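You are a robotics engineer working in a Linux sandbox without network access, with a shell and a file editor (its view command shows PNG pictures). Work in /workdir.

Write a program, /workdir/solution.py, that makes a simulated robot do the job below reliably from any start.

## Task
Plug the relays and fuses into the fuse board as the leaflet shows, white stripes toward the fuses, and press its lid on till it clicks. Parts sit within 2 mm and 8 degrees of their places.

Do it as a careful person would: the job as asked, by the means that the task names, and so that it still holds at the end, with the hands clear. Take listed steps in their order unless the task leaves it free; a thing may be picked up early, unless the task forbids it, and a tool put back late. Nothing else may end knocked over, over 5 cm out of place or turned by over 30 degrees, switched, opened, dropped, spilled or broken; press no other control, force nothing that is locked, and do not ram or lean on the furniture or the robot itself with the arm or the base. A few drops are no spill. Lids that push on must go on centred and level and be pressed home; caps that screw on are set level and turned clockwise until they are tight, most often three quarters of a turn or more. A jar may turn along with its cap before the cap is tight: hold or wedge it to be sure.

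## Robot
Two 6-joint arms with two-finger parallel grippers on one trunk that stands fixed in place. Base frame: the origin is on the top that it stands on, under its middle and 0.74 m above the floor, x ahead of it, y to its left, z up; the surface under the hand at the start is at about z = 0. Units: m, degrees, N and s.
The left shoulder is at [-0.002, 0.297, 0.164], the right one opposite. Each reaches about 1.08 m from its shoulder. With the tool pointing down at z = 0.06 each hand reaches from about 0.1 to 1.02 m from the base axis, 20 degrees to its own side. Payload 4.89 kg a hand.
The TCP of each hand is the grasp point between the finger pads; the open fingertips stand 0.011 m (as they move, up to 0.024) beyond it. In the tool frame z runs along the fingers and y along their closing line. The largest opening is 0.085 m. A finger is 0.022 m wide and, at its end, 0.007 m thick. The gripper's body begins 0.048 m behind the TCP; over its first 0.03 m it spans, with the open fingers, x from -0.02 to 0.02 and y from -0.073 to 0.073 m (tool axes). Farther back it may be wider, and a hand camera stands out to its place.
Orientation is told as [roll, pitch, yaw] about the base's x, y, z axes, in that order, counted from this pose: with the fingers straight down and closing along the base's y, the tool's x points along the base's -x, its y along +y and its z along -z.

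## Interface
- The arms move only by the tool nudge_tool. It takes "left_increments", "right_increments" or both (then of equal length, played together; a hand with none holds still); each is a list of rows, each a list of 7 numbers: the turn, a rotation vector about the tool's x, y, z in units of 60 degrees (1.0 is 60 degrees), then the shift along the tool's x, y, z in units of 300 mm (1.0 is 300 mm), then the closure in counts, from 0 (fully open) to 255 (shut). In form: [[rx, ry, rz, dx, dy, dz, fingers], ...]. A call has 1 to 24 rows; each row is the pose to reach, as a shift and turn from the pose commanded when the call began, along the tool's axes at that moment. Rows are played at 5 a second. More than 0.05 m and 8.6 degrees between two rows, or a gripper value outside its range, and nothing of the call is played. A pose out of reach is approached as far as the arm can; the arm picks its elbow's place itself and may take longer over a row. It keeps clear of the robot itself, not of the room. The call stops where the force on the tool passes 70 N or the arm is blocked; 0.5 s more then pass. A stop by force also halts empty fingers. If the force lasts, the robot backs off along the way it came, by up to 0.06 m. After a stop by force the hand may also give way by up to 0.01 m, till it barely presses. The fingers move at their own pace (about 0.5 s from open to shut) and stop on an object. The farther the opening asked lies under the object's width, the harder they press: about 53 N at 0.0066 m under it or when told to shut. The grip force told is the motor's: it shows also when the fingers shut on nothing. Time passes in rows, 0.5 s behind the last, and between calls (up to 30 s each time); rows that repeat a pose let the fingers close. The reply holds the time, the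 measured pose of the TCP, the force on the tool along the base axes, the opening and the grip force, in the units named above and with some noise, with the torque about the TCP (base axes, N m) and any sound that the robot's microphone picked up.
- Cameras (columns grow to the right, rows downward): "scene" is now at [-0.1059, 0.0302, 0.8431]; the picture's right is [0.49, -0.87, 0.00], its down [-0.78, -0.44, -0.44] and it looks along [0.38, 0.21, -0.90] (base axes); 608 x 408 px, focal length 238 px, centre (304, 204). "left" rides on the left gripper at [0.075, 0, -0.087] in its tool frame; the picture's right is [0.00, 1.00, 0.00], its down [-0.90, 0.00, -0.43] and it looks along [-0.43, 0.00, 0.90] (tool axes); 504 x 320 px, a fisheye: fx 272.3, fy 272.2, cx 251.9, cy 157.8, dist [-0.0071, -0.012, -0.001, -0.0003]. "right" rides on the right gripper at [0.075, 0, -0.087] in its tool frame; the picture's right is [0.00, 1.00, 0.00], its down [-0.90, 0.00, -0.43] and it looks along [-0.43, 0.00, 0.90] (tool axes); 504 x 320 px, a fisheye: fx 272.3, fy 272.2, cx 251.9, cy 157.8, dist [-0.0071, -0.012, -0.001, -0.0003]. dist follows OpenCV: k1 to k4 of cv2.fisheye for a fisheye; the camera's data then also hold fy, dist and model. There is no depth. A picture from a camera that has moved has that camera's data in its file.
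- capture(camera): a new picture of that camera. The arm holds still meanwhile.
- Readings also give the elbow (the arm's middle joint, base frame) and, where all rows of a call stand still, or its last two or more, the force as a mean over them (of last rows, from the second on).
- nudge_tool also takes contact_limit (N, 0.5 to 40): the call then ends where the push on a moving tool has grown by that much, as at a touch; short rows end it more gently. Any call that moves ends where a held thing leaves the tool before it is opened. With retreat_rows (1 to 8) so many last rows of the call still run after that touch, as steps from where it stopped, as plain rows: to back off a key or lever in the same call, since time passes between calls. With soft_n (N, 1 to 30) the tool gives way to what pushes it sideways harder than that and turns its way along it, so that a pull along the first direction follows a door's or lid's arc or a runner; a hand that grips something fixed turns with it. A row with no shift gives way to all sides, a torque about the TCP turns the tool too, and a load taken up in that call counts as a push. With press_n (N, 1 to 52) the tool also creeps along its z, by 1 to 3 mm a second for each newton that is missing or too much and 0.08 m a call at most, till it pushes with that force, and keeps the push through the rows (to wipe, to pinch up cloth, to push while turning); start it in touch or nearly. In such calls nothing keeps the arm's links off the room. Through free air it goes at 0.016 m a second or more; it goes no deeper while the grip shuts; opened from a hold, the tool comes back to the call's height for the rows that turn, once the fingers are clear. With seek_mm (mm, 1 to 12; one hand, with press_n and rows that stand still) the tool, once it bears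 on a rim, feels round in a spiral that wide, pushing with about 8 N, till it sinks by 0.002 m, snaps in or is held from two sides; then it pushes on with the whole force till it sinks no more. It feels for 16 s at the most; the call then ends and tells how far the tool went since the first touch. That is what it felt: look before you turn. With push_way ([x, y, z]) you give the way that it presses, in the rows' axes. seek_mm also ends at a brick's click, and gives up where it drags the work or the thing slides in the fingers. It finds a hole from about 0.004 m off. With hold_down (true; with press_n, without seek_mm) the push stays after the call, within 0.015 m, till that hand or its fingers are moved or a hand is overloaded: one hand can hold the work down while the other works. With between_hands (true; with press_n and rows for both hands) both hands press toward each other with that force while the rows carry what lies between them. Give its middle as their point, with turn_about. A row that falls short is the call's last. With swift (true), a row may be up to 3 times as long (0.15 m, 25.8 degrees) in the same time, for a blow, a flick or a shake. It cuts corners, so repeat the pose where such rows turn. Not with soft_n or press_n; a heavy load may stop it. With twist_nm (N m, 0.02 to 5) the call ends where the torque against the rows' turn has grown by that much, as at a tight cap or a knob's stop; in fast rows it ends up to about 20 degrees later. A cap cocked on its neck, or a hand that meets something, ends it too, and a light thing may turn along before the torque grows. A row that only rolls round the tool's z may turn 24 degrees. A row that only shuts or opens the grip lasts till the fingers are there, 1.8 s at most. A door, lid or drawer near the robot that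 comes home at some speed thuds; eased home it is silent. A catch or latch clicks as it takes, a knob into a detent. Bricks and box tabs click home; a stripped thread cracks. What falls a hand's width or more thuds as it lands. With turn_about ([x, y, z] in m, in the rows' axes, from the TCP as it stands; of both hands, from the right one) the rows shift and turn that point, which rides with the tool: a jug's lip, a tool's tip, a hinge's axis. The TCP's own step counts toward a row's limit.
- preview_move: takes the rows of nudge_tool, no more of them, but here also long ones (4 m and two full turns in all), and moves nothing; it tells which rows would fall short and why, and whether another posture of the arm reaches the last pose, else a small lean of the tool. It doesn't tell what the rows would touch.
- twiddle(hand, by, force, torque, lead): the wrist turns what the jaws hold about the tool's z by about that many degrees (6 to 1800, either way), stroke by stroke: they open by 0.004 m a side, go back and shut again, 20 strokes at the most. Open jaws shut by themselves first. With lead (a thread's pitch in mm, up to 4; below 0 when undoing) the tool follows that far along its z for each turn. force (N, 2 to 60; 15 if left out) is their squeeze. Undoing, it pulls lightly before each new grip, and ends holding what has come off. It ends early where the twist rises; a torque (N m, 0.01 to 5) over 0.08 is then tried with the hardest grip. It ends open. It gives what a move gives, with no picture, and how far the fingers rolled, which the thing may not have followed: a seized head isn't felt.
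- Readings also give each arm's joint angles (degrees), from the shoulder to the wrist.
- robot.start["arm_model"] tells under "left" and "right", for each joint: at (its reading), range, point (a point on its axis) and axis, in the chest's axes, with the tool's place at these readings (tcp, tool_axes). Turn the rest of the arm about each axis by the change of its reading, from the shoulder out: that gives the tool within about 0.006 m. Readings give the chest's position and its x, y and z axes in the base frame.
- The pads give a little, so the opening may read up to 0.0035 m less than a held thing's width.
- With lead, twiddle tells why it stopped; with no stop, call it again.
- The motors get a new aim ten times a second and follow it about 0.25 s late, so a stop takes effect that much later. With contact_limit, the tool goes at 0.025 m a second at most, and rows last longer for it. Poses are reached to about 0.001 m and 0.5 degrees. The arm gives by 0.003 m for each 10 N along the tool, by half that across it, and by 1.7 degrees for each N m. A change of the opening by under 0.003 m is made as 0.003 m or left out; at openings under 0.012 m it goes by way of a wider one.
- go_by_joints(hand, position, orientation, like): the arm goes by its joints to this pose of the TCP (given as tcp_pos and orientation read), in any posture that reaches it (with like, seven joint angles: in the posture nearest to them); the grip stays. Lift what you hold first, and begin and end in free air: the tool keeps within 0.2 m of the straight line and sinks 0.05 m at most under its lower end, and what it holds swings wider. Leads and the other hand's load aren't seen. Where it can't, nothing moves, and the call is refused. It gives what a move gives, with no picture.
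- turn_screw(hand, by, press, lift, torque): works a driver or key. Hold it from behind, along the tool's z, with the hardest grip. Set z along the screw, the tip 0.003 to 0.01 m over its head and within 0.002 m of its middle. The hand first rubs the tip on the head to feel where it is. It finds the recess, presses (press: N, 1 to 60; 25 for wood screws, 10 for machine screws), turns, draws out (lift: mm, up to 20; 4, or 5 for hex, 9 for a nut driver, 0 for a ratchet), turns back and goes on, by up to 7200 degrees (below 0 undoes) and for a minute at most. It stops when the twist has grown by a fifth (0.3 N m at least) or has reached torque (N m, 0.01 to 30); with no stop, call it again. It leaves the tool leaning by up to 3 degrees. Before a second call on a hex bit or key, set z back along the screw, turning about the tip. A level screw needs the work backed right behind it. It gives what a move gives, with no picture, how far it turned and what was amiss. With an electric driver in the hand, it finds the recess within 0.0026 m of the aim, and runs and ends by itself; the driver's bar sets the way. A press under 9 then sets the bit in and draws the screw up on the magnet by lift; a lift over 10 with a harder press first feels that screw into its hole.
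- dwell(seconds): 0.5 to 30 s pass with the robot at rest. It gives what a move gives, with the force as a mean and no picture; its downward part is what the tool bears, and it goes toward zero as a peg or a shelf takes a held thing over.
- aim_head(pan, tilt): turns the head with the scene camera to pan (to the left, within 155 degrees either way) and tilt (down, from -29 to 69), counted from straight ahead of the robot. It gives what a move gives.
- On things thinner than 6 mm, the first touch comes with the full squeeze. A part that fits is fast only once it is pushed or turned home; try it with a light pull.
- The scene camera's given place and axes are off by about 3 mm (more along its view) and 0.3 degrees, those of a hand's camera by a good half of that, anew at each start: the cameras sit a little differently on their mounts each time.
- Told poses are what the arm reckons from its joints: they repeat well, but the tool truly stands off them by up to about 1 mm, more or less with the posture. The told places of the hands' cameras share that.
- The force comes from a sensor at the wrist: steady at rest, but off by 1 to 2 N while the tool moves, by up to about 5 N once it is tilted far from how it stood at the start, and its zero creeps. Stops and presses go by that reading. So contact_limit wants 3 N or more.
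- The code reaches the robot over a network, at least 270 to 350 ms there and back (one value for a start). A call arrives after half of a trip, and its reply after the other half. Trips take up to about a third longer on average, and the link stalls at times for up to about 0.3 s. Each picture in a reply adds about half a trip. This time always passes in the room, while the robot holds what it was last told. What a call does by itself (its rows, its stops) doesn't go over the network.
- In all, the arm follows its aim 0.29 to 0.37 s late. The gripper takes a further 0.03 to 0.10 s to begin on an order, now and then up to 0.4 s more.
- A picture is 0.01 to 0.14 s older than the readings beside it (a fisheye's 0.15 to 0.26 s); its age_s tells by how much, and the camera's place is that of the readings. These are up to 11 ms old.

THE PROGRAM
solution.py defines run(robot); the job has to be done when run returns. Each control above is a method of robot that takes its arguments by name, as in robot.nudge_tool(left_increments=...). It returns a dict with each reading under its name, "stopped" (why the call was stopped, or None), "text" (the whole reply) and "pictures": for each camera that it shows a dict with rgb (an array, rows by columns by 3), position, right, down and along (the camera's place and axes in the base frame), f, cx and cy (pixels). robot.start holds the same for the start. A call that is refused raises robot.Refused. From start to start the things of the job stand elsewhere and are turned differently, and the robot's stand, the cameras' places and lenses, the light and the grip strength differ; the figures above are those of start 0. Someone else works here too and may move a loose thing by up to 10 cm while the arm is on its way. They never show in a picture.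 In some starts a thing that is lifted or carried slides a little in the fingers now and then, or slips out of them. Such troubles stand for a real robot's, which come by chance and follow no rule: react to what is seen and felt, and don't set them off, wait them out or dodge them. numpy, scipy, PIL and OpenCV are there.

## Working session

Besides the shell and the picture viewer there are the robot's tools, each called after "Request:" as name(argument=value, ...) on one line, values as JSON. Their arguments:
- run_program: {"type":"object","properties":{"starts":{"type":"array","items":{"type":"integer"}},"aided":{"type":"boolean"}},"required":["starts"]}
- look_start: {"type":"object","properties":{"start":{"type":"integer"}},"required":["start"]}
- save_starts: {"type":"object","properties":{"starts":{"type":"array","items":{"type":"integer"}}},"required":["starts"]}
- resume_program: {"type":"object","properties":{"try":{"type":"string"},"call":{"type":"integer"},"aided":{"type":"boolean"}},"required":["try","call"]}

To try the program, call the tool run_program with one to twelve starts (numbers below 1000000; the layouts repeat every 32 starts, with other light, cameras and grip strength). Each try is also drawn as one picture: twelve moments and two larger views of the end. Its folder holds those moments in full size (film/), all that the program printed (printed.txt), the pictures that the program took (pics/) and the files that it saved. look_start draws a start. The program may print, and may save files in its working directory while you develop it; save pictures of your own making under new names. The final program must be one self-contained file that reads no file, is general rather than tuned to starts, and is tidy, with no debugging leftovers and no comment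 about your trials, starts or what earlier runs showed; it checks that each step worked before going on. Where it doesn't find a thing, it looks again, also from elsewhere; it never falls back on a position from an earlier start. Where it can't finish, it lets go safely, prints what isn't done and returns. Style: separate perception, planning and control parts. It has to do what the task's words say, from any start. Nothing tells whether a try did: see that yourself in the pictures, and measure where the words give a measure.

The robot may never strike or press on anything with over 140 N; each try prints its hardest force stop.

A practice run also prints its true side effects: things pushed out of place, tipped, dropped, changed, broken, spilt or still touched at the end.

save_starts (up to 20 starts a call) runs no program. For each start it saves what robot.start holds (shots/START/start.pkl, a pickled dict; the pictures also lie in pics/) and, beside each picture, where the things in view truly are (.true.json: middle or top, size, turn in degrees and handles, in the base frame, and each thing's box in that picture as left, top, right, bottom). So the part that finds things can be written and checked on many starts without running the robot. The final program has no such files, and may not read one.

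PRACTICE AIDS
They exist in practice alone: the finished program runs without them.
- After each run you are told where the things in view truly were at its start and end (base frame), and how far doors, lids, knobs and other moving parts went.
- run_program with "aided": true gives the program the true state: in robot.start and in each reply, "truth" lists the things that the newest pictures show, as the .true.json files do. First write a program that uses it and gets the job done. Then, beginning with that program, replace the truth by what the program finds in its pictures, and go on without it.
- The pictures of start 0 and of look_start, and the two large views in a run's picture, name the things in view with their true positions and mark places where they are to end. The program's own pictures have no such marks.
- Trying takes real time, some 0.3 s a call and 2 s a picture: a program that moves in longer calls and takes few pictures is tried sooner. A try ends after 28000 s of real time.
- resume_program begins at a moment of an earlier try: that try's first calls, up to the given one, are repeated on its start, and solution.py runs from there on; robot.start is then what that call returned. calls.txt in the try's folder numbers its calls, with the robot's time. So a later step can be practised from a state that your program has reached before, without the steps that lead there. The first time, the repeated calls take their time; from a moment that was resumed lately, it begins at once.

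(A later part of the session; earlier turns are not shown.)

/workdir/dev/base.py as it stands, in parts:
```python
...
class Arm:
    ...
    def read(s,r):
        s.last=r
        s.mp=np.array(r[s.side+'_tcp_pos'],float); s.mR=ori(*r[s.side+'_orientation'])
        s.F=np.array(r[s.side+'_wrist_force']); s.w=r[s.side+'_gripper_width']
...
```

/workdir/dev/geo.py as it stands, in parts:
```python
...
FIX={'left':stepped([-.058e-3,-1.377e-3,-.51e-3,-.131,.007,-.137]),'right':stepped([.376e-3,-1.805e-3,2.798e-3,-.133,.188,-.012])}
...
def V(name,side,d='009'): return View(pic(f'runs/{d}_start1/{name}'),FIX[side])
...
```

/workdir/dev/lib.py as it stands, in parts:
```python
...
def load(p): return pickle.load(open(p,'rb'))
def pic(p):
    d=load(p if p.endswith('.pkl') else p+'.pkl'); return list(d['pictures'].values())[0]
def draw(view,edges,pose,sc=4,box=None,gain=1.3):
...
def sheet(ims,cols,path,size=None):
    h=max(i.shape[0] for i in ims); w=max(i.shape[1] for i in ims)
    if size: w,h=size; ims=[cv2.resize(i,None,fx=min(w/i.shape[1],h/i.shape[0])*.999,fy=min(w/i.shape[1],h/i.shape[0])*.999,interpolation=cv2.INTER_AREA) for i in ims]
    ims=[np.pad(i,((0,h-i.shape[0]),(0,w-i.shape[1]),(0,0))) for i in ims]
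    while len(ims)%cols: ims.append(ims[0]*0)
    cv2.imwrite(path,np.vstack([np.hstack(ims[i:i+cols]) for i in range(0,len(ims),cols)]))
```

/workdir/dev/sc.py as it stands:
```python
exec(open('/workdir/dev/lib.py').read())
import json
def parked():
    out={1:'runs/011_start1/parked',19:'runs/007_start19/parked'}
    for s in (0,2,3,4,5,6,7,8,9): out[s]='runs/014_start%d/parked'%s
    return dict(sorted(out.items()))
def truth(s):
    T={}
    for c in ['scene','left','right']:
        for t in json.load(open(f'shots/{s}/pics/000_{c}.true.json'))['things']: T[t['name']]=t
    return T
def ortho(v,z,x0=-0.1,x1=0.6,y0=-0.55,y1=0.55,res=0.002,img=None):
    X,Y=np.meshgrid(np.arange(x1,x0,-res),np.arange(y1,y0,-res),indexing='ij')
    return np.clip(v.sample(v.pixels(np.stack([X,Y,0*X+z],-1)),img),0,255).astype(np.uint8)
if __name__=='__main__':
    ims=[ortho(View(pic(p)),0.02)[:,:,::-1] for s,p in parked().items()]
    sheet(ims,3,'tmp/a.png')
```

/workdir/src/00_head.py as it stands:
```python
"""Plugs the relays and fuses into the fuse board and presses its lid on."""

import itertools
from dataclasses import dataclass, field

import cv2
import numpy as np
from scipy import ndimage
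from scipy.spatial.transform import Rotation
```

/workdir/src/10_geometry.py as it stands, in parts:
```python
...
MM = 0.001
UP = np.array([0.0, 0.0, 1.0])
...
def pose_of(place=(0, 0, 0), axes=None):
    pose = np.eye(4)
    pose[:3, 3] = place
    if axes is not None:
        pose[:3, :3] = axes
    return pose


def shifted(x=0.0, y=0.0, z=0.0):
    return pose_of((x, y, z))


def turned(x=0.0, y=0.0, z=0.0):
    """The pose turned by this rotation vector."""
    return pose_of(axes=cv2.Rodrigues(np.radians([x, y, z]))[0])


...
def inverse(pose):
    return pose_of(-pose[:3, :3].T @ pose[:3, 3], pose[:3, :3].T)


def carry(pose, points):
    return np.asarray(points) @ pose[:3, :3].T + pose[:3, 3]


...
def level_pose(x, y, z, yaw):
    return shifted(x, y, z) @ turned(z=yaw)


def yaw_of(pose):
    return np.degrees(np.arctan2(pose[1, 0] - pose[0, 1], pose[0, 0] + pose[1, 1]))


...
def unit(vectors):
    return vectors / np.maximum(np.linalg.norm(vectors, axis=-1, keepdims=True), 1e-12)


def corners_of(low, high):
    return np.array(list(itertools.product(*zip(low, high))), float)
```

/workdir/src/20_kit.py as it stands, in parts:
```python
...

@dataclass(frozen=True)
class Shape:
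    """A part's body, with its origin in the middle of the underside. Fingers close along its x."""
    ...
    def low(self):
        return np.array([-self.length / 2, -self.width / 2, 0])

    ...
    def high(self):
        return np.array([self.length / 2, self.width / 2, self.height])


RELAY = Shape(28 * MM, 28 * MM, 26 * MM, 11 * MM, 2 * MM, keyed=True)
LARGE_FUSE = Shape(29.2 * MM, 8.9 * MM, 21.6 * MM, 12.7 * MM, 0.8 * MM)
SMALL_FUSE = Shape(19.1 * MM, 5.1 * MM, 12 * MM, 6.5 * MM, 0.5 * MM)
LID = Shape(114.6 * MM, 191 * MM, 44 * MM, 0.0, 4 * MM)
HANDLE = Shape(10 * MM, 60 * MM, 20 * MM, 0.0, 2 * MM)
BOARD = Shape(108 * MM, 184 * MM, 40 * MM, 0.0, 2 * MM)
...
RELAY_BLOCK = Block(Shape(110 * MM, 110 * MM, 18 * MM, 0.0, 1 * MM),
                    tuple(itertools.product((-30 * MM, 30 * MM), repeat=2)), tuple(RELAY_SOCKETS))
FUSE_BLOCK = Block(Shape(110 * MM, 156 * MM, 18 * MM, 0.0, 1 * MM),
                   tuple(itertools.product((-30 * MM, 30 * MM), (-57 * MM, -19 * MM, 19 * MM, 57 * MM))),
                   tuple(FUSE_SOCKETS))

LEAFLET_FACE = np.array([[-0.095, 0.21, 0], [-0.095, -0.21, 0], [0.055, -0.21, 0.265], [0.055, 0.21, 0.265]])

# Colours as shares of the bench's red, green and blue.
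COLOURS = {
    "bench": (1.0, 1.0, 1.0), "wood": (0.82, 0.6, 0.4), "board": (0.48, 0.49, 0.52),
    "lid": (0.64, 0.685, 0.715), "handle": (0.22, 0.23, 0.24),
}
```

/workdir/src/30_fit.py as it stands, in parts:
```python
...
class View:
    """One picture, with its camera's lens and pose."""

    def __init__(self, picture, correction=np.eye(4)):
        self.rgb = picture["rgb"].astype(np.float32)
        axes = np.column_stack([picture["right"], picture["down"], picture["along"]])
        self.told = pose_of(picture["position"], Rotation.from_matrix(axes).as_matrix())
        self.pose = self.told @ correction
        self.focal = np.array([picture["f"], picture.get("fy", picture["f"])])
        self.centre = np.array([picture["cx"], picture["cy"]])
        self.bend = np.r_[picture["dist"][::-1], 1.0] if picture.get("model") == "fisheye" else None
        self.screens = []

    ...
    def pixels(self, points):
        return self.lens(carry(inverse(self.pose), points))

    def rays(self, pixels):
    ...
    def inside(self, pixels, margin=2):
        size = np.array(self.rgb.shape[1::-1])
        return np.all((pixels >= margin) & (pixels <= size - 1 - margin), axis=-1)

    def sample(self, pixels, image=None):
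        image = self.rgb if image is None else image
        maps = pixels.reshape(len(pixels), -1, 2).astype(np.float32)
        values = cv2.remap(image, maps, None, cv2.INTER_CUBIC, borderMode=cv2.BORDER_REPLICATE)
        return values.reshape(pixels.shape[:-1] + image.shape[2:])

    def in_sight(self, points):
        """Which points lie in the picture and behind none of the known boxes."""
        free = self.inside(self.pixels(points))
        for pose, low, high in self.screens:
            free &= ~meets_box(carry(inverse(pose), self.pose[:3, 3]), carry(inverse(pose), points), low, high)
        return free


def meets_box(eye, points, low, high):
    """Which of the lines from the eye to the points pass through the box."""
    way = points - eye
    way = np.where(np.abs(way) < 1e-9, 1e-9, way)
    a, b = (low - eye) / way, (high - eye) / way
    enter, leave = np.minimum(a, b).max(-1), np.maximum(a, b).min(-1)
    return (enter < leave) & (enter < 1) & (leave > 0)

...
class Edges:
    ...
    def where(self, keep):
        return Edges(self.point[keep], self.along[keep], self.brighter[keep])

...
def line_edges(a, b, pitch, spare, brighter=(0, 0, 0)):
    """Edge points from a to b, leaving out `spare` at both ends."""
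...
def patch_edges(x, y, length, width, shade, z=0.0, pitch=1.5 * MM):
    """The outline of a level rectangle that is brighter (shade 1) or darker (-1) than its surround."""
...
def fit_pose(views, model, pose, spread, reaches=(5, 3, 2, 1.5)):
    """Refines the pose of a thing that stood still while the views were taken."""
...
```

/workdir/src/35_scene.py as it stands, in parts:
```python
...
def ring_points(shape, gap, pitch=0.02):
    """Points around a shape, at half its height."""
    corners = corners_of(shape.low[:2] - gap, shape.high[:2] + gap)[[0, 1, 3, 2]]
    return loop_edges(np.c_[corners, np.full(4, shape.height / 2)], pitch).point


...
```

```bash
cd /workdir && cat > src/40_models.py <<'E'

# ----------------------------------------------------------------------------
# Perception: edge models of the things, and measuring them with a hand camera
# ----------------------------------------------------------------------------

def box_edges(shape, eye, pitch, dark=False):
    """The edges of a rounded box that show from the eye. A dark box is darker than what is behind it."""
    middle, core = (shape.low + shape.high) / 2, (shape.high - shape.low) / 2 - shape.rounding
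    edges = NO_EDGES
    for axis in range(3):
        along = np.eye(3)[axis] * core
        for signs in itertools.product((-1, 1), repeat=2):
            out = np.insert(signs, axis, 0)
            beyond = np.delete(out * (eye - middle) - core, axis)
            facing = beyond > shape.rounding
            if facing.any():
                normal = out * np.insert(unit(np.ones(2) if facing.all() else np.abs(beyond[::-1])), axis, 0)
                line = middle + out * core + shape.rounding * normal
                edges += line_edges(line - along, line + along, pitch, 0.7 * MM, normal * (dark and not facing.all()))
    return edges


def outline_model(shape, pitch=0.004):
    def model(eye):
        edges = box_edges(shape, eye, pitch, dark=True)
        return edges.where(edges.brighter.any(1))
    return model


def part_model(shape):
    stripe = patch_edges(*STRIPE, 1, shape.height) if shape.keyed else NO_EDGES
    return lambda eye: box_edges(shape, eye, 1.5 * MM) + stripe.where(np.full(len(stripe.point), eye[2] > 0.04))


def handle_model(eye):
    return outline_model(HANDLE, 1.5 * MM)(eye - LID.height * UP).at(shifted(z=LID.height))


def lid_model(eye):
    return handle_model(eye) + outline_model(LID, 0.005)(eye)


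def board_marks():
    """The slots and white bars on the board's top."""
    marks = []
    for socket in RELAY_SOCKETS:
        marks += [(socket.x + x * MM, socket.y + y * MM, length * MM, width * MM, shade) for x, y, length, width, shade in (
            (8, 0, 2.3, 7.8, -1), (0, 8.4, 7.8, 2.3, -1), (0, -8.4, 7.8, 2.3, -1), (-8.3, 0, 7.8, 2.3, -1),
            (-15.85, 0, 2.3, 23.5, 1))]
    marks += [(socket.x, socket.y, socket.shape.length - 3.2 * MM, 2.3 * MM, -1) for socket in FUSE_SOCKETS]
    return sum((patch_edges(*mark) for mark in marks), NO_EDGES)

E
cat > dev/t4.py <<'E'
__name__='x'
exec(open('/workdir/dev/geo.py').read())
def fingertip(opening): return np.sqrt(0.0575**2-(opening/2-0.0055)**2)-0.033
def hand_boxes(opening):
    half,tip=opening/2,fingertip(opening)
    B=[((-0.011, half, tip - 0.038), (0.011, half + 0.0075, tip)),
       ((-0.008, half, tip-0.045), (0.008, half + 0.014, tip - 0.006)),
       ((-0.02, half-0.003, tip - 0.052), (0.02, half + 0.031, tip - 0.037)),
       ((-0.02, 0.006, -0.09), (0.02, 0.068, tip-0.052))]
    return [(np.array(a),np.array(b)) for a,b in B]
ims=[]
for n,side in (('011_start1/ly_d','left'),('011_start1/sr_d','left'),('011_start1/cal_left0','left'),('012_start1/l_a','right')):
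    d=load('runs/'+n+'.pkl'); v=View(d['pictures'][side],FIX[side]); w=d[side+'_gripper_width']
    T=pose_of(d[side+'_tcp_pos'],Rotation.from_euler('xyz',d[side+'_orientation'],degrees=True).as_matrix()@FINGERS_DOWN)
    px=np.stack(np.meshgrid(np.arange(504),np.arange(320)),-1).reshape(-1,2); far=v.pose[:3,3]+v.rays(px)*0.5
    m=np.zeros(len(px),bool)
    for F in (T,T@turned(z=180)):
        for lo,hi in hand_boxes(w): m|=meets_box(carry(inverse(F),v.pose[:3,3]),carry(inverse(F),far),lo,hi)
    im=(255*(v.rgb[:,:,::-1]/255)**(1/1.8)).astype(np.uint8); im=cv2.resize(im,None,fx=1.8,fy=1.8); m=cv2.resize(m.reshape(320,504).astype(np.uint8),None,fx=1.8,fy=1.8)
    cv2.drawContours(im,cv2.findContours(m,cv2.RETR_LIST,cv2.CHAIN_APPROX_NONE)[0],-1,(255,0,255),1); ims.append(im[::-1,::-1])
sheet(ims,2,'tmp/a.png')
T={t['name']+str(i):t for i,t in enumerate(load('runs/011_start1/parked.pkl')['truth'])}
for n,side,key in (('fblock','left','fuse'),('lo_a','left','fuse'),('rblock','right','relay'),('gr_a','right','relay')):
    v=V(n,side); white=np.median(v.sample(v.pixels(carry(level_pose(.235,-.209,0,7) if key=='fuse' else level_pose(.039,.2,0,3),ring_points(FUSE_BLOCK.shape if key=='fuse' else RELAY_BLOCK.shape,0.02)))[None])[0],0)
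    print(n,white)
    for k,t in T.items():
        if key in k:
            sh=RELAY if key=='relay' else LARGE_FUSE if 'large' in k else SMALL_FUSE
            P=level_pose(*t['centre'][:2],0.018,t['yaw']+90); pts=np.random.default_rng(0).uniform(sh.low*.8+[0,0,.002],sh.high*.8,(200,3))
            px=v.pixels(carry(P,pts))
            if v.inside(px).all(): print('  ',k,np.median(v.sample(px[None])[0],0)/white)
E
python dev/t4.py
```

```text
fblock [148.624 152.43  147.668]
   large blue fuse0 [0.73  0.828 1.093]
   large yellow fuse1 [0.821 0.676 0.173]
   large red fuse2 [1.065 0.369 0.355]
   large green fuse3 [0.275 0.539 0.281]
   large orange fuse4 [1.135 0.614 0.288]
   small yellow fuse5 [0.659 0.558 0.194]
   small red fuse6 [1.004 0.427 0.402]
   small blue fuse7 [0.351 0.456 0.747]
lo_a [134.035 136.511 134.556]
   large blue fuse0 [0.399 0.522 0.974]
   large yellow fuse1 [0.861 0.737 0.179]
   large red fuse2 [1.061 0.316 0.284]
   large green fuse3 [0.27  0.368 0.233]
   large orange fuse4 [0.992 0.504 0.188]
   small yellow fuse5 [0.733 0.62  0.188]
   small red fuse6 [0.978 0.309 0.263]
   small blue fuse7 [0.357 0.485 0.779]
rblock [127.907 132.503 129.137]
   black relay8 [0.71  0.691 0.682]
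   grey relay9 [0.643 0.659 0.685]
   green relay10 [0.784 0.972 0.8  ]
   black relay11 [0.414 0.423 0.434]
gr_a [135.349 136.798 134.431]
   black relay8 [0.574 0.579 0.568]
   grey relay9 [0.684 0.72  0.737]
   green relay10 [0.94  1.147 0.95 ]
   black relay11 [0.274 0.278 0.278]
```

View /workdir/tmp/a.png

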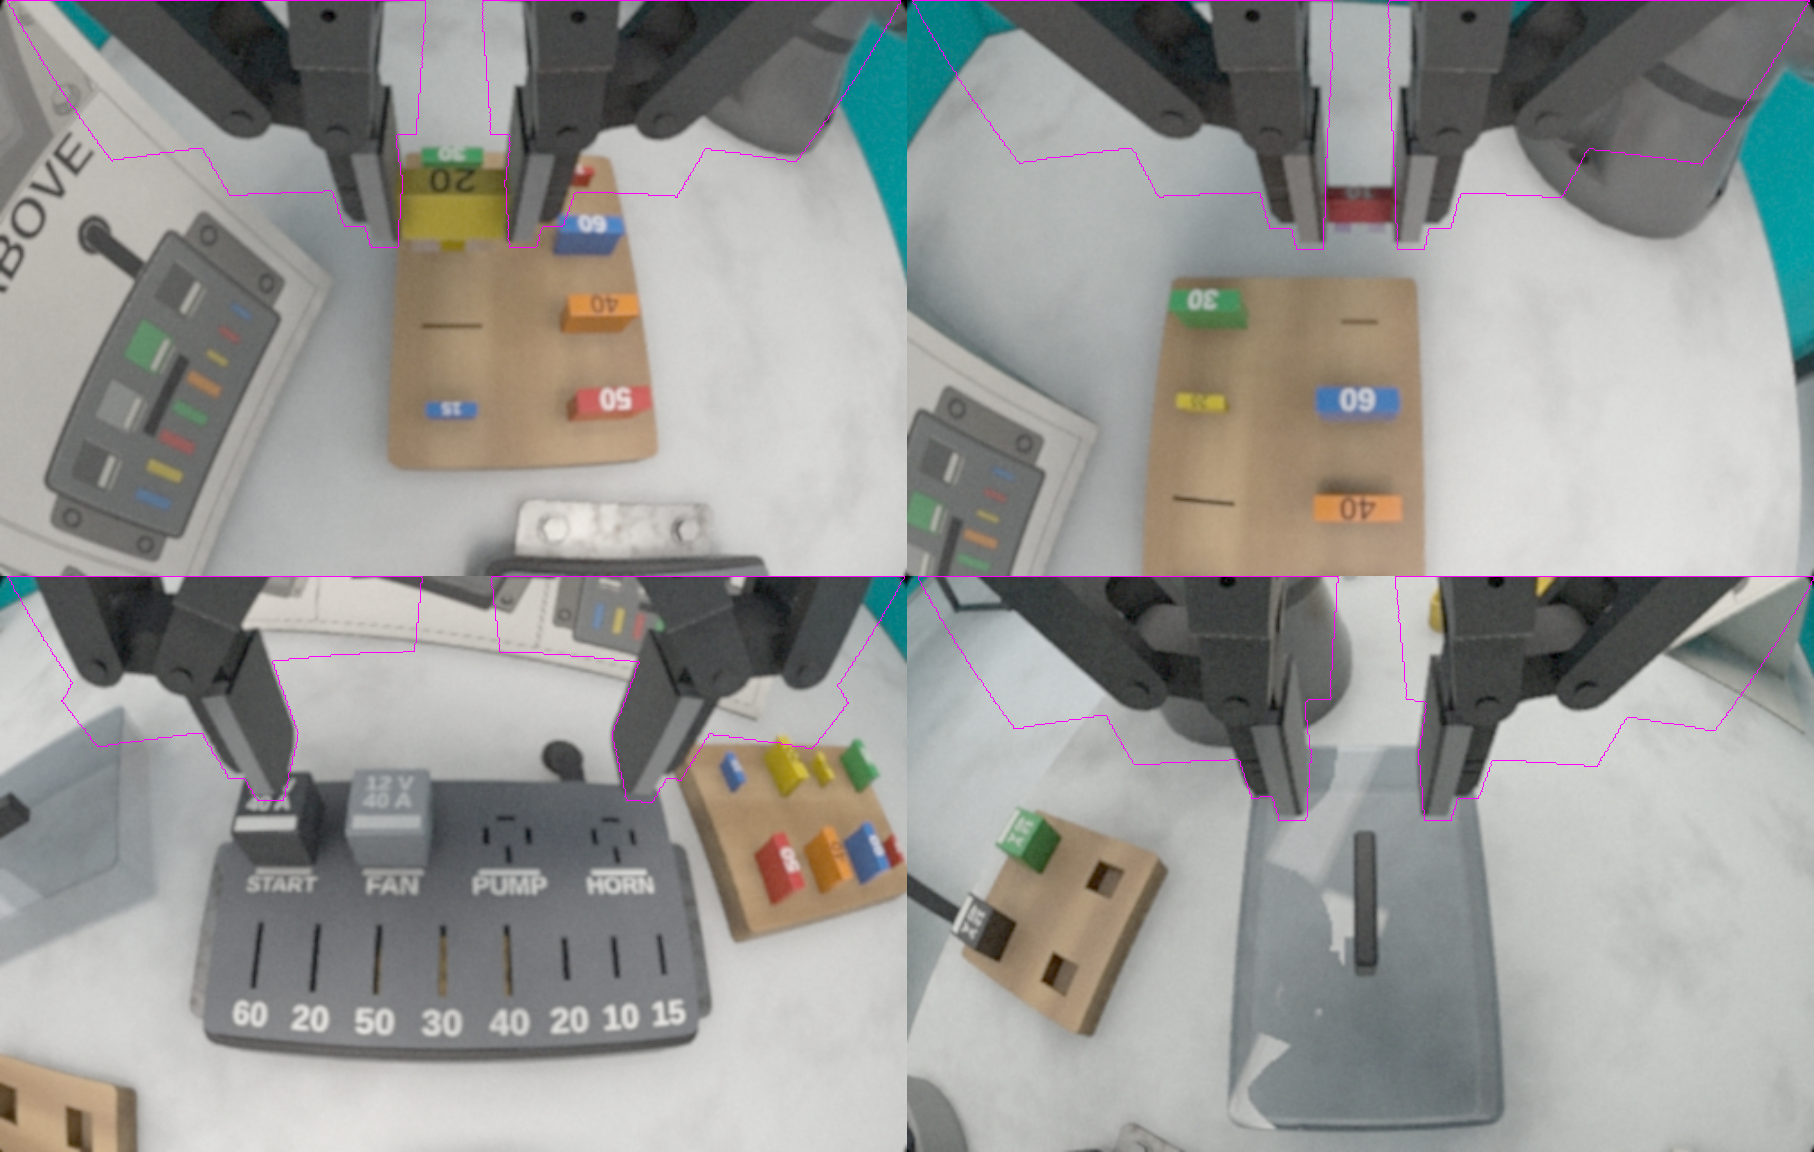

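```bash
cd /workdir && python - <<'E'
s=open('src/10_geometry.py').read()
i=s.index('def corners_of')
s=s[:i]+'''def corners_of(low, high):
    return np.array(list(itertools.product(*zip(low, high))), float)


def grid_of(low, high, pitch):
    """Points that fill the box from low to high."""
    axes = [np.linspace(a, b, math.ceil((b - a) / pitch - 1e-6) + 1) for a, b in zip(low, high)]
    return np.stack(np.meshgrid(*axes), -1).reshape(-1, len(axes))


class Box(NamedTuple):
    pose: np.ndarray
    low: np.ndarray
    high: np.ndarray

    def at(self, pose):
        return self._replace(pose=pose @ self.pose)

    def grown(self, margin):
        return Box(self.pose, np.subtract(self.low, margin), np.add(self.high, margin))

    def points(self, pitch):
        return carry(self.pose, grid_of(self.low, self.high, pitch))

    def distance(self, points):
        """How far the points lie outside; below zero inside."""
        local = carry(inverse(self.pose), points)
        beyond = np.maximum(self.low - local, local - self.high)
        return np.linalg.norm(np.maximum(beyond, 0), axis=-1) + np.minimum(beyond.max(-1), 0)

    def hides(self, eye, points):
        """Which of the lines from the eye to the points pass through the box."""
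        start = carry(inverse(self.pose), eye)
        way = carry(inverse(self.pose), points) - start
        way = np.where(np.abs(way) < 1e-9, 1e-9, way)
        a, b = (self.low - start) / way, (self.high - start) / way
        enter, leave = np.minimum(a, b).max(-1), np.maximum(a, b).min(-1)
        return (enter < leave) & (enter < 1) & (leave > 0)

'''
open('src/10_geometry.py','w').write(s)
s=open('src/30_fit.py').read()
i=s.index('    def in_sight'); j=s.index('@dataclass\nclass Edges')
s=s[:i]+'''    def in_sight(self, points):
        """Which points lie in the picture and behind none of its screens."""
        free = self.inside(self.pixels(points))
        for box in self.screens:
            free &= ~box.hides(self.pose[:3, 3], points)
        return free

    def behind(self, boxes):
        """The same view, in which these boxes also hide what lies behind them."""
        view = copy.copy(self)
        view.screens = self.screens + list(boxes)
        return view


'''+s[j:]
s=s.replace("def __init__(self, picture, correction=np.eye(4)):","def __init__(self, picture, correction=np.eye(4), screens=()):").replace("self.screens = []","self.screens = list(screens)")
open('src/30_fit.py','w').write(s)
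open('src/00_head.py','w').write('''"""Plugs the relays and fuses into the fuse board and presses its lid on."""

import copy
import itertools
import math
from dataclasses import dataclass, replace
from typing import NamedTuple

import cv2
import numpy as np
from scipy import ndimage
from scipy.optimize import linear_sum_assignment
from scipy.spatial.transform import Rotation
''')
s=open('src/20_kit.py').read()
s=s.replace('''        return np.array([self.length / 2, self.width / 2, self.height])
''','''        return np.array([self.length / 2, self.width / 2, self.height])

    def box(self, pose):
        return Box(pose, self.low, self.high)
''')
i=s.index('LEAFLET_FACE')
s=s[:i]+'''LEAFLET_FACE = np.array([[-0.095, 0.21, 0], [-0.095, -0.21, 0], [0.055, -0.21, 0.265], [0.055, 0.21, 0.265]])
FLANGE = 24 * MM


class Colour(NamedTuple):
    """Red, green and blue as shares of the bench's, and how much shade and glare change them."""
    rgb: tuple
    shade: float = 0.3
    glare: float = 0.1


COLOURS = {
    "bench": Colour((1.0, 1.0, 1.0), 0.2, 0), "wood": Colour((0.82, 0.6, 0.4), 0.35, 0.05),
    "board": Colour((0.46, 0.47, 0.5), 0.17, 0), "lid": Colour((0.64, 0.685, 0.715), 0.14, 0),
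    "handle": Colour((0.22, 0.23, 0.24), 0.4, 0), "black": Colour((0.22, 0.22, 0.23), 0.3),
    "grey": Colour((0.6, 0.63, 0.66), 0.2, 0.05), "green": Colour((0.25, 0.58, 0.28)),
    "blue": Colour((0.25, 0.4, 0.8)), "red": Colour((0.9, 0.24, 0.21)),
    "orange": Colour((0.98, 0.5, 0.19)), "yellow": Colour((0.82, 0.69, 0.17)),
}


@dataclass(eq=False)
class Part:
    """A relay, a fuse or the lid, and where it was last seen."""
    shape: Shape
    colour: str
    pose: np.ndarray

    def box(self):
        return self.shape.box(self.pose)


def fingertip(opening):
    """How far the fingertips stand beyond the TCP."""
    return math.sqrt(0.0575 ** 2 - (opening / 2 - 0.0055) ** 2) - 0.033


def finger_boxes(opening):
    """Boxes round the pads, their backs, the knuckles and the links, in the tool's axes."""
    half, tip = opening / 2, fingertip(opening)
    spans = [(0.011, half, half + 0.0075, tip - 0.038, tip), (0.008, half, half + 0.014, tip - 0.04, tip - 0.006),
             (0.019, half, half + 0.014, tip - 0.06, tip - 0.04), (0.012, half, half + 0.031, tip - 0.06, tip - 0.044),
             (0.018, half / 2, 0.066, -0.09, tip - 0.068)]
    return [Box(turned(z=side), np.array([-x, near, back]), np.array([x, far, front]))
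            for x, near, far, back, front in spans for side in (0, 180)]

'''
open('src/20_kit.py','w').write(s)
E
cat > src/35_scene.py <<'E'

# ----------------------------------------------------------------------------
# Perception: colours, and where things stand as the scene camera shows them
# ----------------------------------------------------------------------------

WORK_AREA = np.array([[-0.06, -0.42, 0], [0.56, 0.42, 0]])


def tones_of(view, bench_points):
    """The picture's colours as shares of the bench's, which shows at most of these points."""
    image = cv2.GaussianBlur(view.rgb, (0, 0), 0.7) + 2
    colours = view.sample(view.pixels(bench_points[view.in_sight(bench_points)])[None], image)[0]
    darkest = colours.min(1)
    return image / np.median(colours[darkest >= np.median(darkest)], 0)


def evened(tones):
    """The tones with the slow changes of the light across the bench taken out."""
    light = cv2.morphologyEx(cv2.medianBlur(tones.mean(2), 5), cv2.MORPH_CLOSE, np.ones((51, 51)))
    return tones / cv2.GaussianBlur(np.maximum(light, 0.6) / 1.03, (0, 0), 15)[..., None]


def likeness(tones, name):
    """How well each tone has this colour, from 0 to 1."""
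    rgb, shade, glare = COLOURS[name]
    spread = shade ** 2 * np.outer(rgb, rgb) + glare ** 2 + 0.06 ** 2 * np.eye(3)
    miss = tones - rgb
    return np.exp(-0.5 * (miss @ np.linalg.inv(spread) * miss).sum(-1)).astype(np.float32)


def top_points(shape, pitch):
    """Points on a shape's top, a little inside its outline."""
    return grid_of(shape.low + [pitch / 4, pitch / 4, shape.height], shape.high - [pitch / 4, pitch / 4, 0], pitch)


def loop_points(corners, pitch):
    return np.vstack([line_edges(a, b, pitch, 0).point for a, b in zip(corners, np.roll(corners, -1, 0))])


def ring_points(shape, gap):
    """Points around a shape, at half its height."""
    corners = corners_of(shape.low[:2] - gap, shape.high[:2] + gap)[[0, 1, 3, 2]]
    return loop_points(np.c_[corners, np.full(4, shape.height / 2)], 0.02)


def sweep(view, probes, turn, taken=()):
    """The pose on the bench at which the probes read highest, or None if they read low everywhere.

    A probe is an image and the points of the thing at which it is read. Yaws up to `turn` are
    tried, and places near the poses in `taken` are left out.
    """
    def best_of(places, yaws):
        scores = np.array([
            np.mean([view.sample(view.pixels(places[:, None] + carry(turned(z=yaw), points)), image).mean(1)
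                     for image, points in probes], 0) for yaw in yaws])
        row, column = np.unravel_index(scores.argmax(), scores.shape)
        return places[column], yaws[row], scores.max()

    places = grid_of(*WORK_AREA, 0.015)
    for pose in taken:
        places = places[np.linalg.norm(places[:, :2] - pose[:2, 3], axis=1) > 0.09]
    place, yaw, _ = best_of(places, np.arange(-turn, turn + 1, 9.0))
    near = np.array([0.016, 0.016, 0])
    place, yaw, score = best_of(grid_of(place - near, place + near, 0.002), yaw + np.arange(-12, 12.1, 1.5))
    trace("sweep", score)
    return level_pose(*place, yaw) if score > 0.65 else None


def find_box(view, inside, shape, turn, taken=(), skirt=0.0, marks=()):
    """The pose of a box on the bench whose pixels are those of the image `inside`, or None."""
    around = ring_points(shape, np.array([0, skirt]) + 0.006 + shape.height / 4)
    pose = sweep(view, [(inside, top_points(shape, 0.024)), (1 - inside, around), *marks], turn, taken)
    if pose is None:
        return None
    return fit_pose([view], outline_model(shape, 0.006), pose, level_spread(0.003, 3), (2, 1.5)).pose


def find_leaflet(view, tones):
    """The leaflet's pose, or None. Its paper is a little warmer than the bench."""
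    warmth = tones[..., 0] - tones[..., 2]
    paper = np.clip((warmth - 0.015) / 0.05, 0, 1) * (warmth < 0.25)
    middle = LEAFLET_FACE.mean(0)
    margin, around = (loop_points(middle + scale * (LEAFLET_FACE - middle), 0.04) for scale in (0.95, 1.05))
    return sweep(view, [(paper, margin), (1 - paper, around)], 45)


def find_bench_end(view, tones):
    """The y at which the bench ends on the right, where a wall may stand."""
    points = grid_of((0.28, -0.7, 0), (0.5, -0.4, 0), 0.005)
    seen = view.sample(view.pixels(points)[None], tones)[0]
    pale = seen.min(1) > 0.7 * seen.max(1)
    return -0.4 - 0.3 * pale.mean()


@dataclass
class Layout:
    """The poses of the large things on the bench; None for what did not show."""
    board: np.ndarray
    blocks: dict
    lid: np.ndarray
    leaflet: np.ndarray
    wall: float


def find_layout(view, board=None):
    """Finds the large things. The board is bolted down, so once found it may be given."""
    tones = evened(tones_of(view, grid_of(*WORK_AREA, 0.01)))
    if board is None:
        board = find_box(view, likeness(tones, "board"), BOARD, 45, skirt=FLANGE)
    taken = [] if board is None else [board]
    wood = np.clip((tones[..., 0] - tones[..., 2]) / 0.25, 0, 1)
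    fuses = find_box(view, wood, FUSE_BLOCK.shape, 90, taken)
    relays = find_box(view, wood, RELAY_BLOCK.shape, 45, taken + ([] if fuses is None else [fuses]))
    handle = (likeness(tones, "handle"), top_points(HANDLE, 0.01) + 0.9 * LID.height * UP)
    lid = find_box(view, likeness(tones, "lid"), LID, 90, taken, marks=[handle])
    return Layout(board, {RELAY_BLOCK: relays, FUSE_BLOCK: fuses}, lid, find_leaflet(view, tones),
                  find_bench_end(view, tones))

E
cat >> src/30_fit.py <<'E'

def level_spread(shift, turn):
    """The spread of a step that keeps a thing level and at its height."""
    return [shift, shift, 0.01 * MM, 0.01, 0.01, turn]

E
cat > src/01_trace.py <<'E'


def trace(*what):
    pass

E
cat > dev/t2.py <<'E'
__name__='x'
exec(open('/workdir/dev/sc.py').read())
import time
def err(P,c,yaw,mod): return None if P is None else '(%.0f %.0f %.1f)'%(*((P[:2,3]-np.array(c[:2]))*1e3),(yaw_of(P)-yaw+mod/2)%mod-mod/2)
def trace(n,s): print('%.2f'%s,end=' ')
for s,p in parked().items():
    t0=time.time(); v=View(pic(p)); T={t['name']:t for t in load(p+'.pkl')['truth']}; T={**truth(s),**T}
    Y=find_layout(v); B=Y.board; F=Y.blocks[FUSE_BLOCK]; R=Y.blocks[RELAY_BLOCK]; L=Y.lid; P=Y.leaflet
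    c=np.mean([T[k]['centre'] for k in ('large red fuse','large green fuse')],0); fy=T['large red fuse']['yaw']+90
    g=T['green relay']; rc=carry(level_pose(*g['centre'][:2],0,g['yaw']+90),[.03,-.03,0])
    print(s,'board',err(B,[0,0],0,360),'| F',err(F,c,fy,180),'R',err(R,rc,g['yaw'],90),'L',err(L,T['clear lid']['centre'],T['clear lid']['yaw']+90,180),'P',err(P,T['fuse board leaflet']['centre'],T['fuse board leaflet']['yaw']+90,360),'%.3f'%Y.wall,'%.1fs'%(time.time()-t0))
E
python dev/t2.py
```

```text
0.96 0.96 0.87 0.88 0.96 0 board (175 12 0.8) | F (-1 -3 0.7) R (-4 1 0.8) L (-3 3 0.0) P (4 2 0.0) -0.543 3.4s
0.96 0.96 0.87 0.87 0.99 1 board (177 -2 0.2) | F (-1 0 0.2) R (-1 0 -0.5) L (-1 -0 -0.3) P (-0 -3 -0.5) -0.543 3.7s
0.94 0.97 0.87 0.86 0.92 2 board (180 -50 0.1) | F (3 4 0.5) R (1 1 0.8) L (-2 1 0.1) P (-1 4 1.0) -0.582 3.3s
0.96 0.97 0.87 0.87 0.97 3 board (176 -1 0.1) | F (-1 2 0.2) R (-1 1 -0.1) L (-3 1 0.2) P (1 -3 1.0) -0.538 3.6s
0.96 0.96 0.87 0.87 0.98 4 board (182 -1 -0.2) | F (3 3 -0.9) R (6 4 -0.1) L (7 4 -0.3) P (8 -2 -0.5) -0.538 3.6s
0.97 0.99 0.88 0.88 1.00 5 board (174 2 0.2) | F (-3 5 -0.3) R (-3 5 0.1) L (-4 5 0.0) P (-0 7 -0.5) -0.533 3.4s
0.92 0.99 0.89 0.87 0.93 6 board (189 -55 2.3) | F (8 -1 0.2) R (9 0 0.0) L (10 1 0.1) P (15 -6 0.0) -0.596 3.3s
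0.99 0.96 0.88 0.90 1.00 7 board (177 1 -0.4) | F (-1 6 -0.3) R (1 6 0.0) L (2 6 -0.5) P (2 3 0.0) -0.533 3.6s
0.98 0.96 0.87 0.86 0.96 8 board (183 -3 0.0) | F (6 -0 0.3) R (5 1 -0.3) L (5 1 0.1) P (7 -5 0.5) -0.538 3.3s
0.97 0.96 0.89 0.89 1.00 9 board (181 -7 0.1) | F (4 -4 0.2) R (4 -3 -0.2) L (3 -4 -0.3) P (4 -5 0.0) -0.543 3.7s
0.87 0.97 0.84 0.88 0.93 19 board (202 7 -0.3) | F (6 4 1.0) R (5 5 0.2) L (6 6 0.3) P (10 5 0.0) -0.533 3.4s
```

```bash
cd /workdir && cat > dev/t3.py <<'E'
__name__='x'
exec(open('/workdir/dev/sc.py').read())
ims=[]
for s,c in ((0,(.176,-.002)),(6,(.189,-.055)),(19,(.187,.012)),(1,(.18,0))):
    v=View(pic(parked()[s])); tn=evened(tones_of(v,grid_of(*WORK_AREA,0.01)))
    B=level_pose(*c,0,0); ims.append(draw(v,outline_model(BOARD)(carry(inverse(B),v.pose[:3,3])),B,5))
    px=v.pixels(B[:3,3]).astype(int); ims.append(cv2.resize((likeness(tn,'board')*255).astype(np.uint8)[px[1]-35:px[1]+30,px[0]-55:px[0]+55],None,fx=4.5,fy=4.5)[...,None].repeat(3,2))
sheet(ims,4,'tmp/a.png')
E
python dev/t3.py
```

```text
(no output)
```

View /workdir/tmp/a.png

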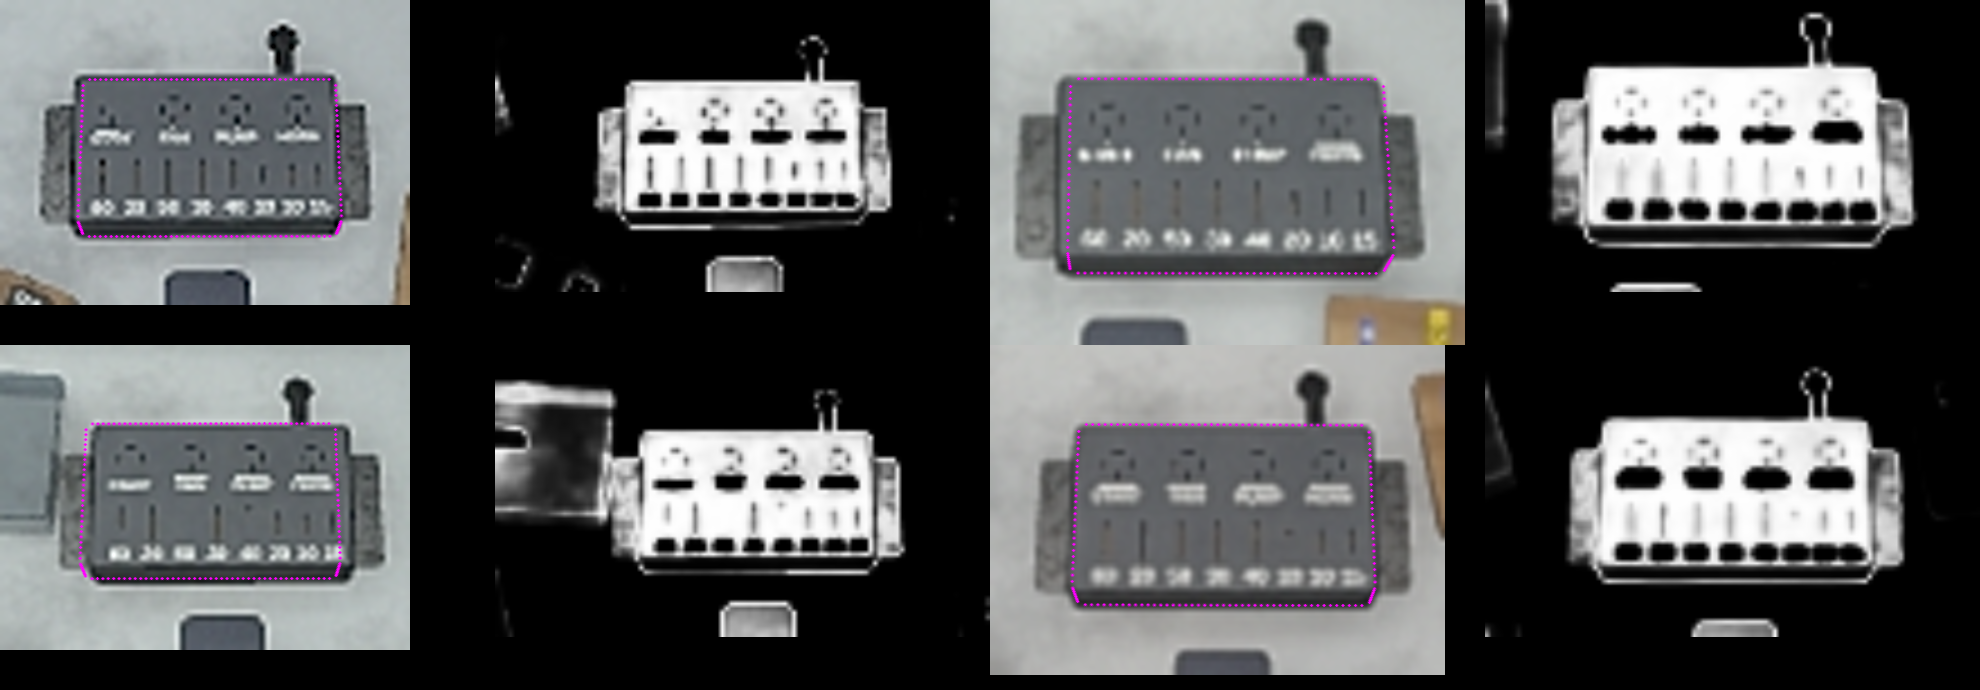

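```bash
cd /workdir && python - <<'E'
s=open('src/35_scene.py').read()
s=s.replace('''        board = find_box(view, likeness(tones, "board"), BOARD, 45, skirt=FLANGE)
''','''        unlabelled = cv2.morphologyEx(tones.max(2), cv2.MORPH_OPEN, np.ones((7, 7)))
        board = find_box(view, np.clip((0.7 - unlabelled) / 0.12, 0, 1), BOARD, 45, skirt=FLANGE)
''')
s=s.replace('''    around = ring_points(shape, np.array([0, skirt]) + 0.006 + shape.height / 4)
''','''    inside = cv2.GaussianBlur(inside, (0, 0), 2)
    around = ring_points(shape, np.array([0.008 + shape.height / 6, 0.008 + skirt]))
''').replace("level_spread(0.003, 3), (2, 1.5))","level_spread(0.003, 3), (3, 2, 1.5))")
open('src/35_scene.py','w').write(s)
s=open('src/20_kit.py').read()
s=s.replace('''    "board": Colour((0.46, 0.47, 0.5), 0.17, 0), "lid"''','''    "lid"''')
open('src/20_kit.py','w').write(s)
E
python dev/t2.py
```

```text
0.87 0.83 0.75 0.80 0.96 0 board (176 -3 1.0) | F (-1 -3 0.7) R (-4 1 0.7) L (-4 3 0.0) P (4 2 0.0) -0.543 4.6s
0.91 0.84 0.77 0.81 0.99 1 board (177 3 0.1) | F (-1 0 0.2) R (-1 0 -0.5) L (-1 -0 -0.4) P (-0 -3 -0.5) -0.543 4.3s
0.90 0.86 0.75 0.78 0.92 2 board (180 -44 -0.0) | F (3 4 0.5) R (1 1 0.7) L (-2 1 -0.2) P (-1 4 1.0) -0.582 4.1s
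0.89 0.86 0.78 0.82 0.97 3 board (176 3 0.1) | F (-1 2 0.2) R (-1 1 -0.1) L (-3 1 0.1) P (1 -3 1.0) -0.538 4.2s
0.88 0.86 0.75 0.80 0.98 4 board (182 -0 -0.4) | F (3 3 -0.9) R (5 4 -0.2) L (7 4 -0.3) P (8 -2 -0.5) -0.538 3.8s
0.93 0.89 0.79 0.83 1.00 5 board (174 9 0.1) | F (-3 5 -0.4) R (-3 5 0.2) L (-4 5 -0.0) P (-0 7 -0.5) -0.533 4.3s
0.92 0.88 0.78 0.81 0.93 6 board (186 -47 0.1) | F (8 -1 0.2) R (9 0 0.0) L (10 1 0.0) P (15 -6 0.0) -0.596 3.6s
0.93 0.87 0.77 0.83 1.00 7 board (177 9 -0.4) | F (-1 6 -0.3) R (1 6 0.0) L (2 6 -0.5) P (2 3 0.0) -0.533 3.7s
0.92 0.85 0.77 0.79 0.96 8 board (183 -3 0.1) | F (6 -0 0.3) R (5 0 -0.3) L (5 1 -0.1) P (7 -5 0.5) -0.538 4.8s
0.92 0.84 0.78 0.82 1.00 9 board (181 -7 -0.0) | F (4 -4 0.3) R (4 -3 -0.2) L (3 -4 -0.3) P (4 -5 0.0) -0.543 4.6s
0.83 0.84 0.73 0.81 0.93 19 board (183 1 0.3) | F (6 4 1.1) R (5 5 -0.0) L (6 5 0.1) P (10 5 0.0) -0.533 3.3s
```

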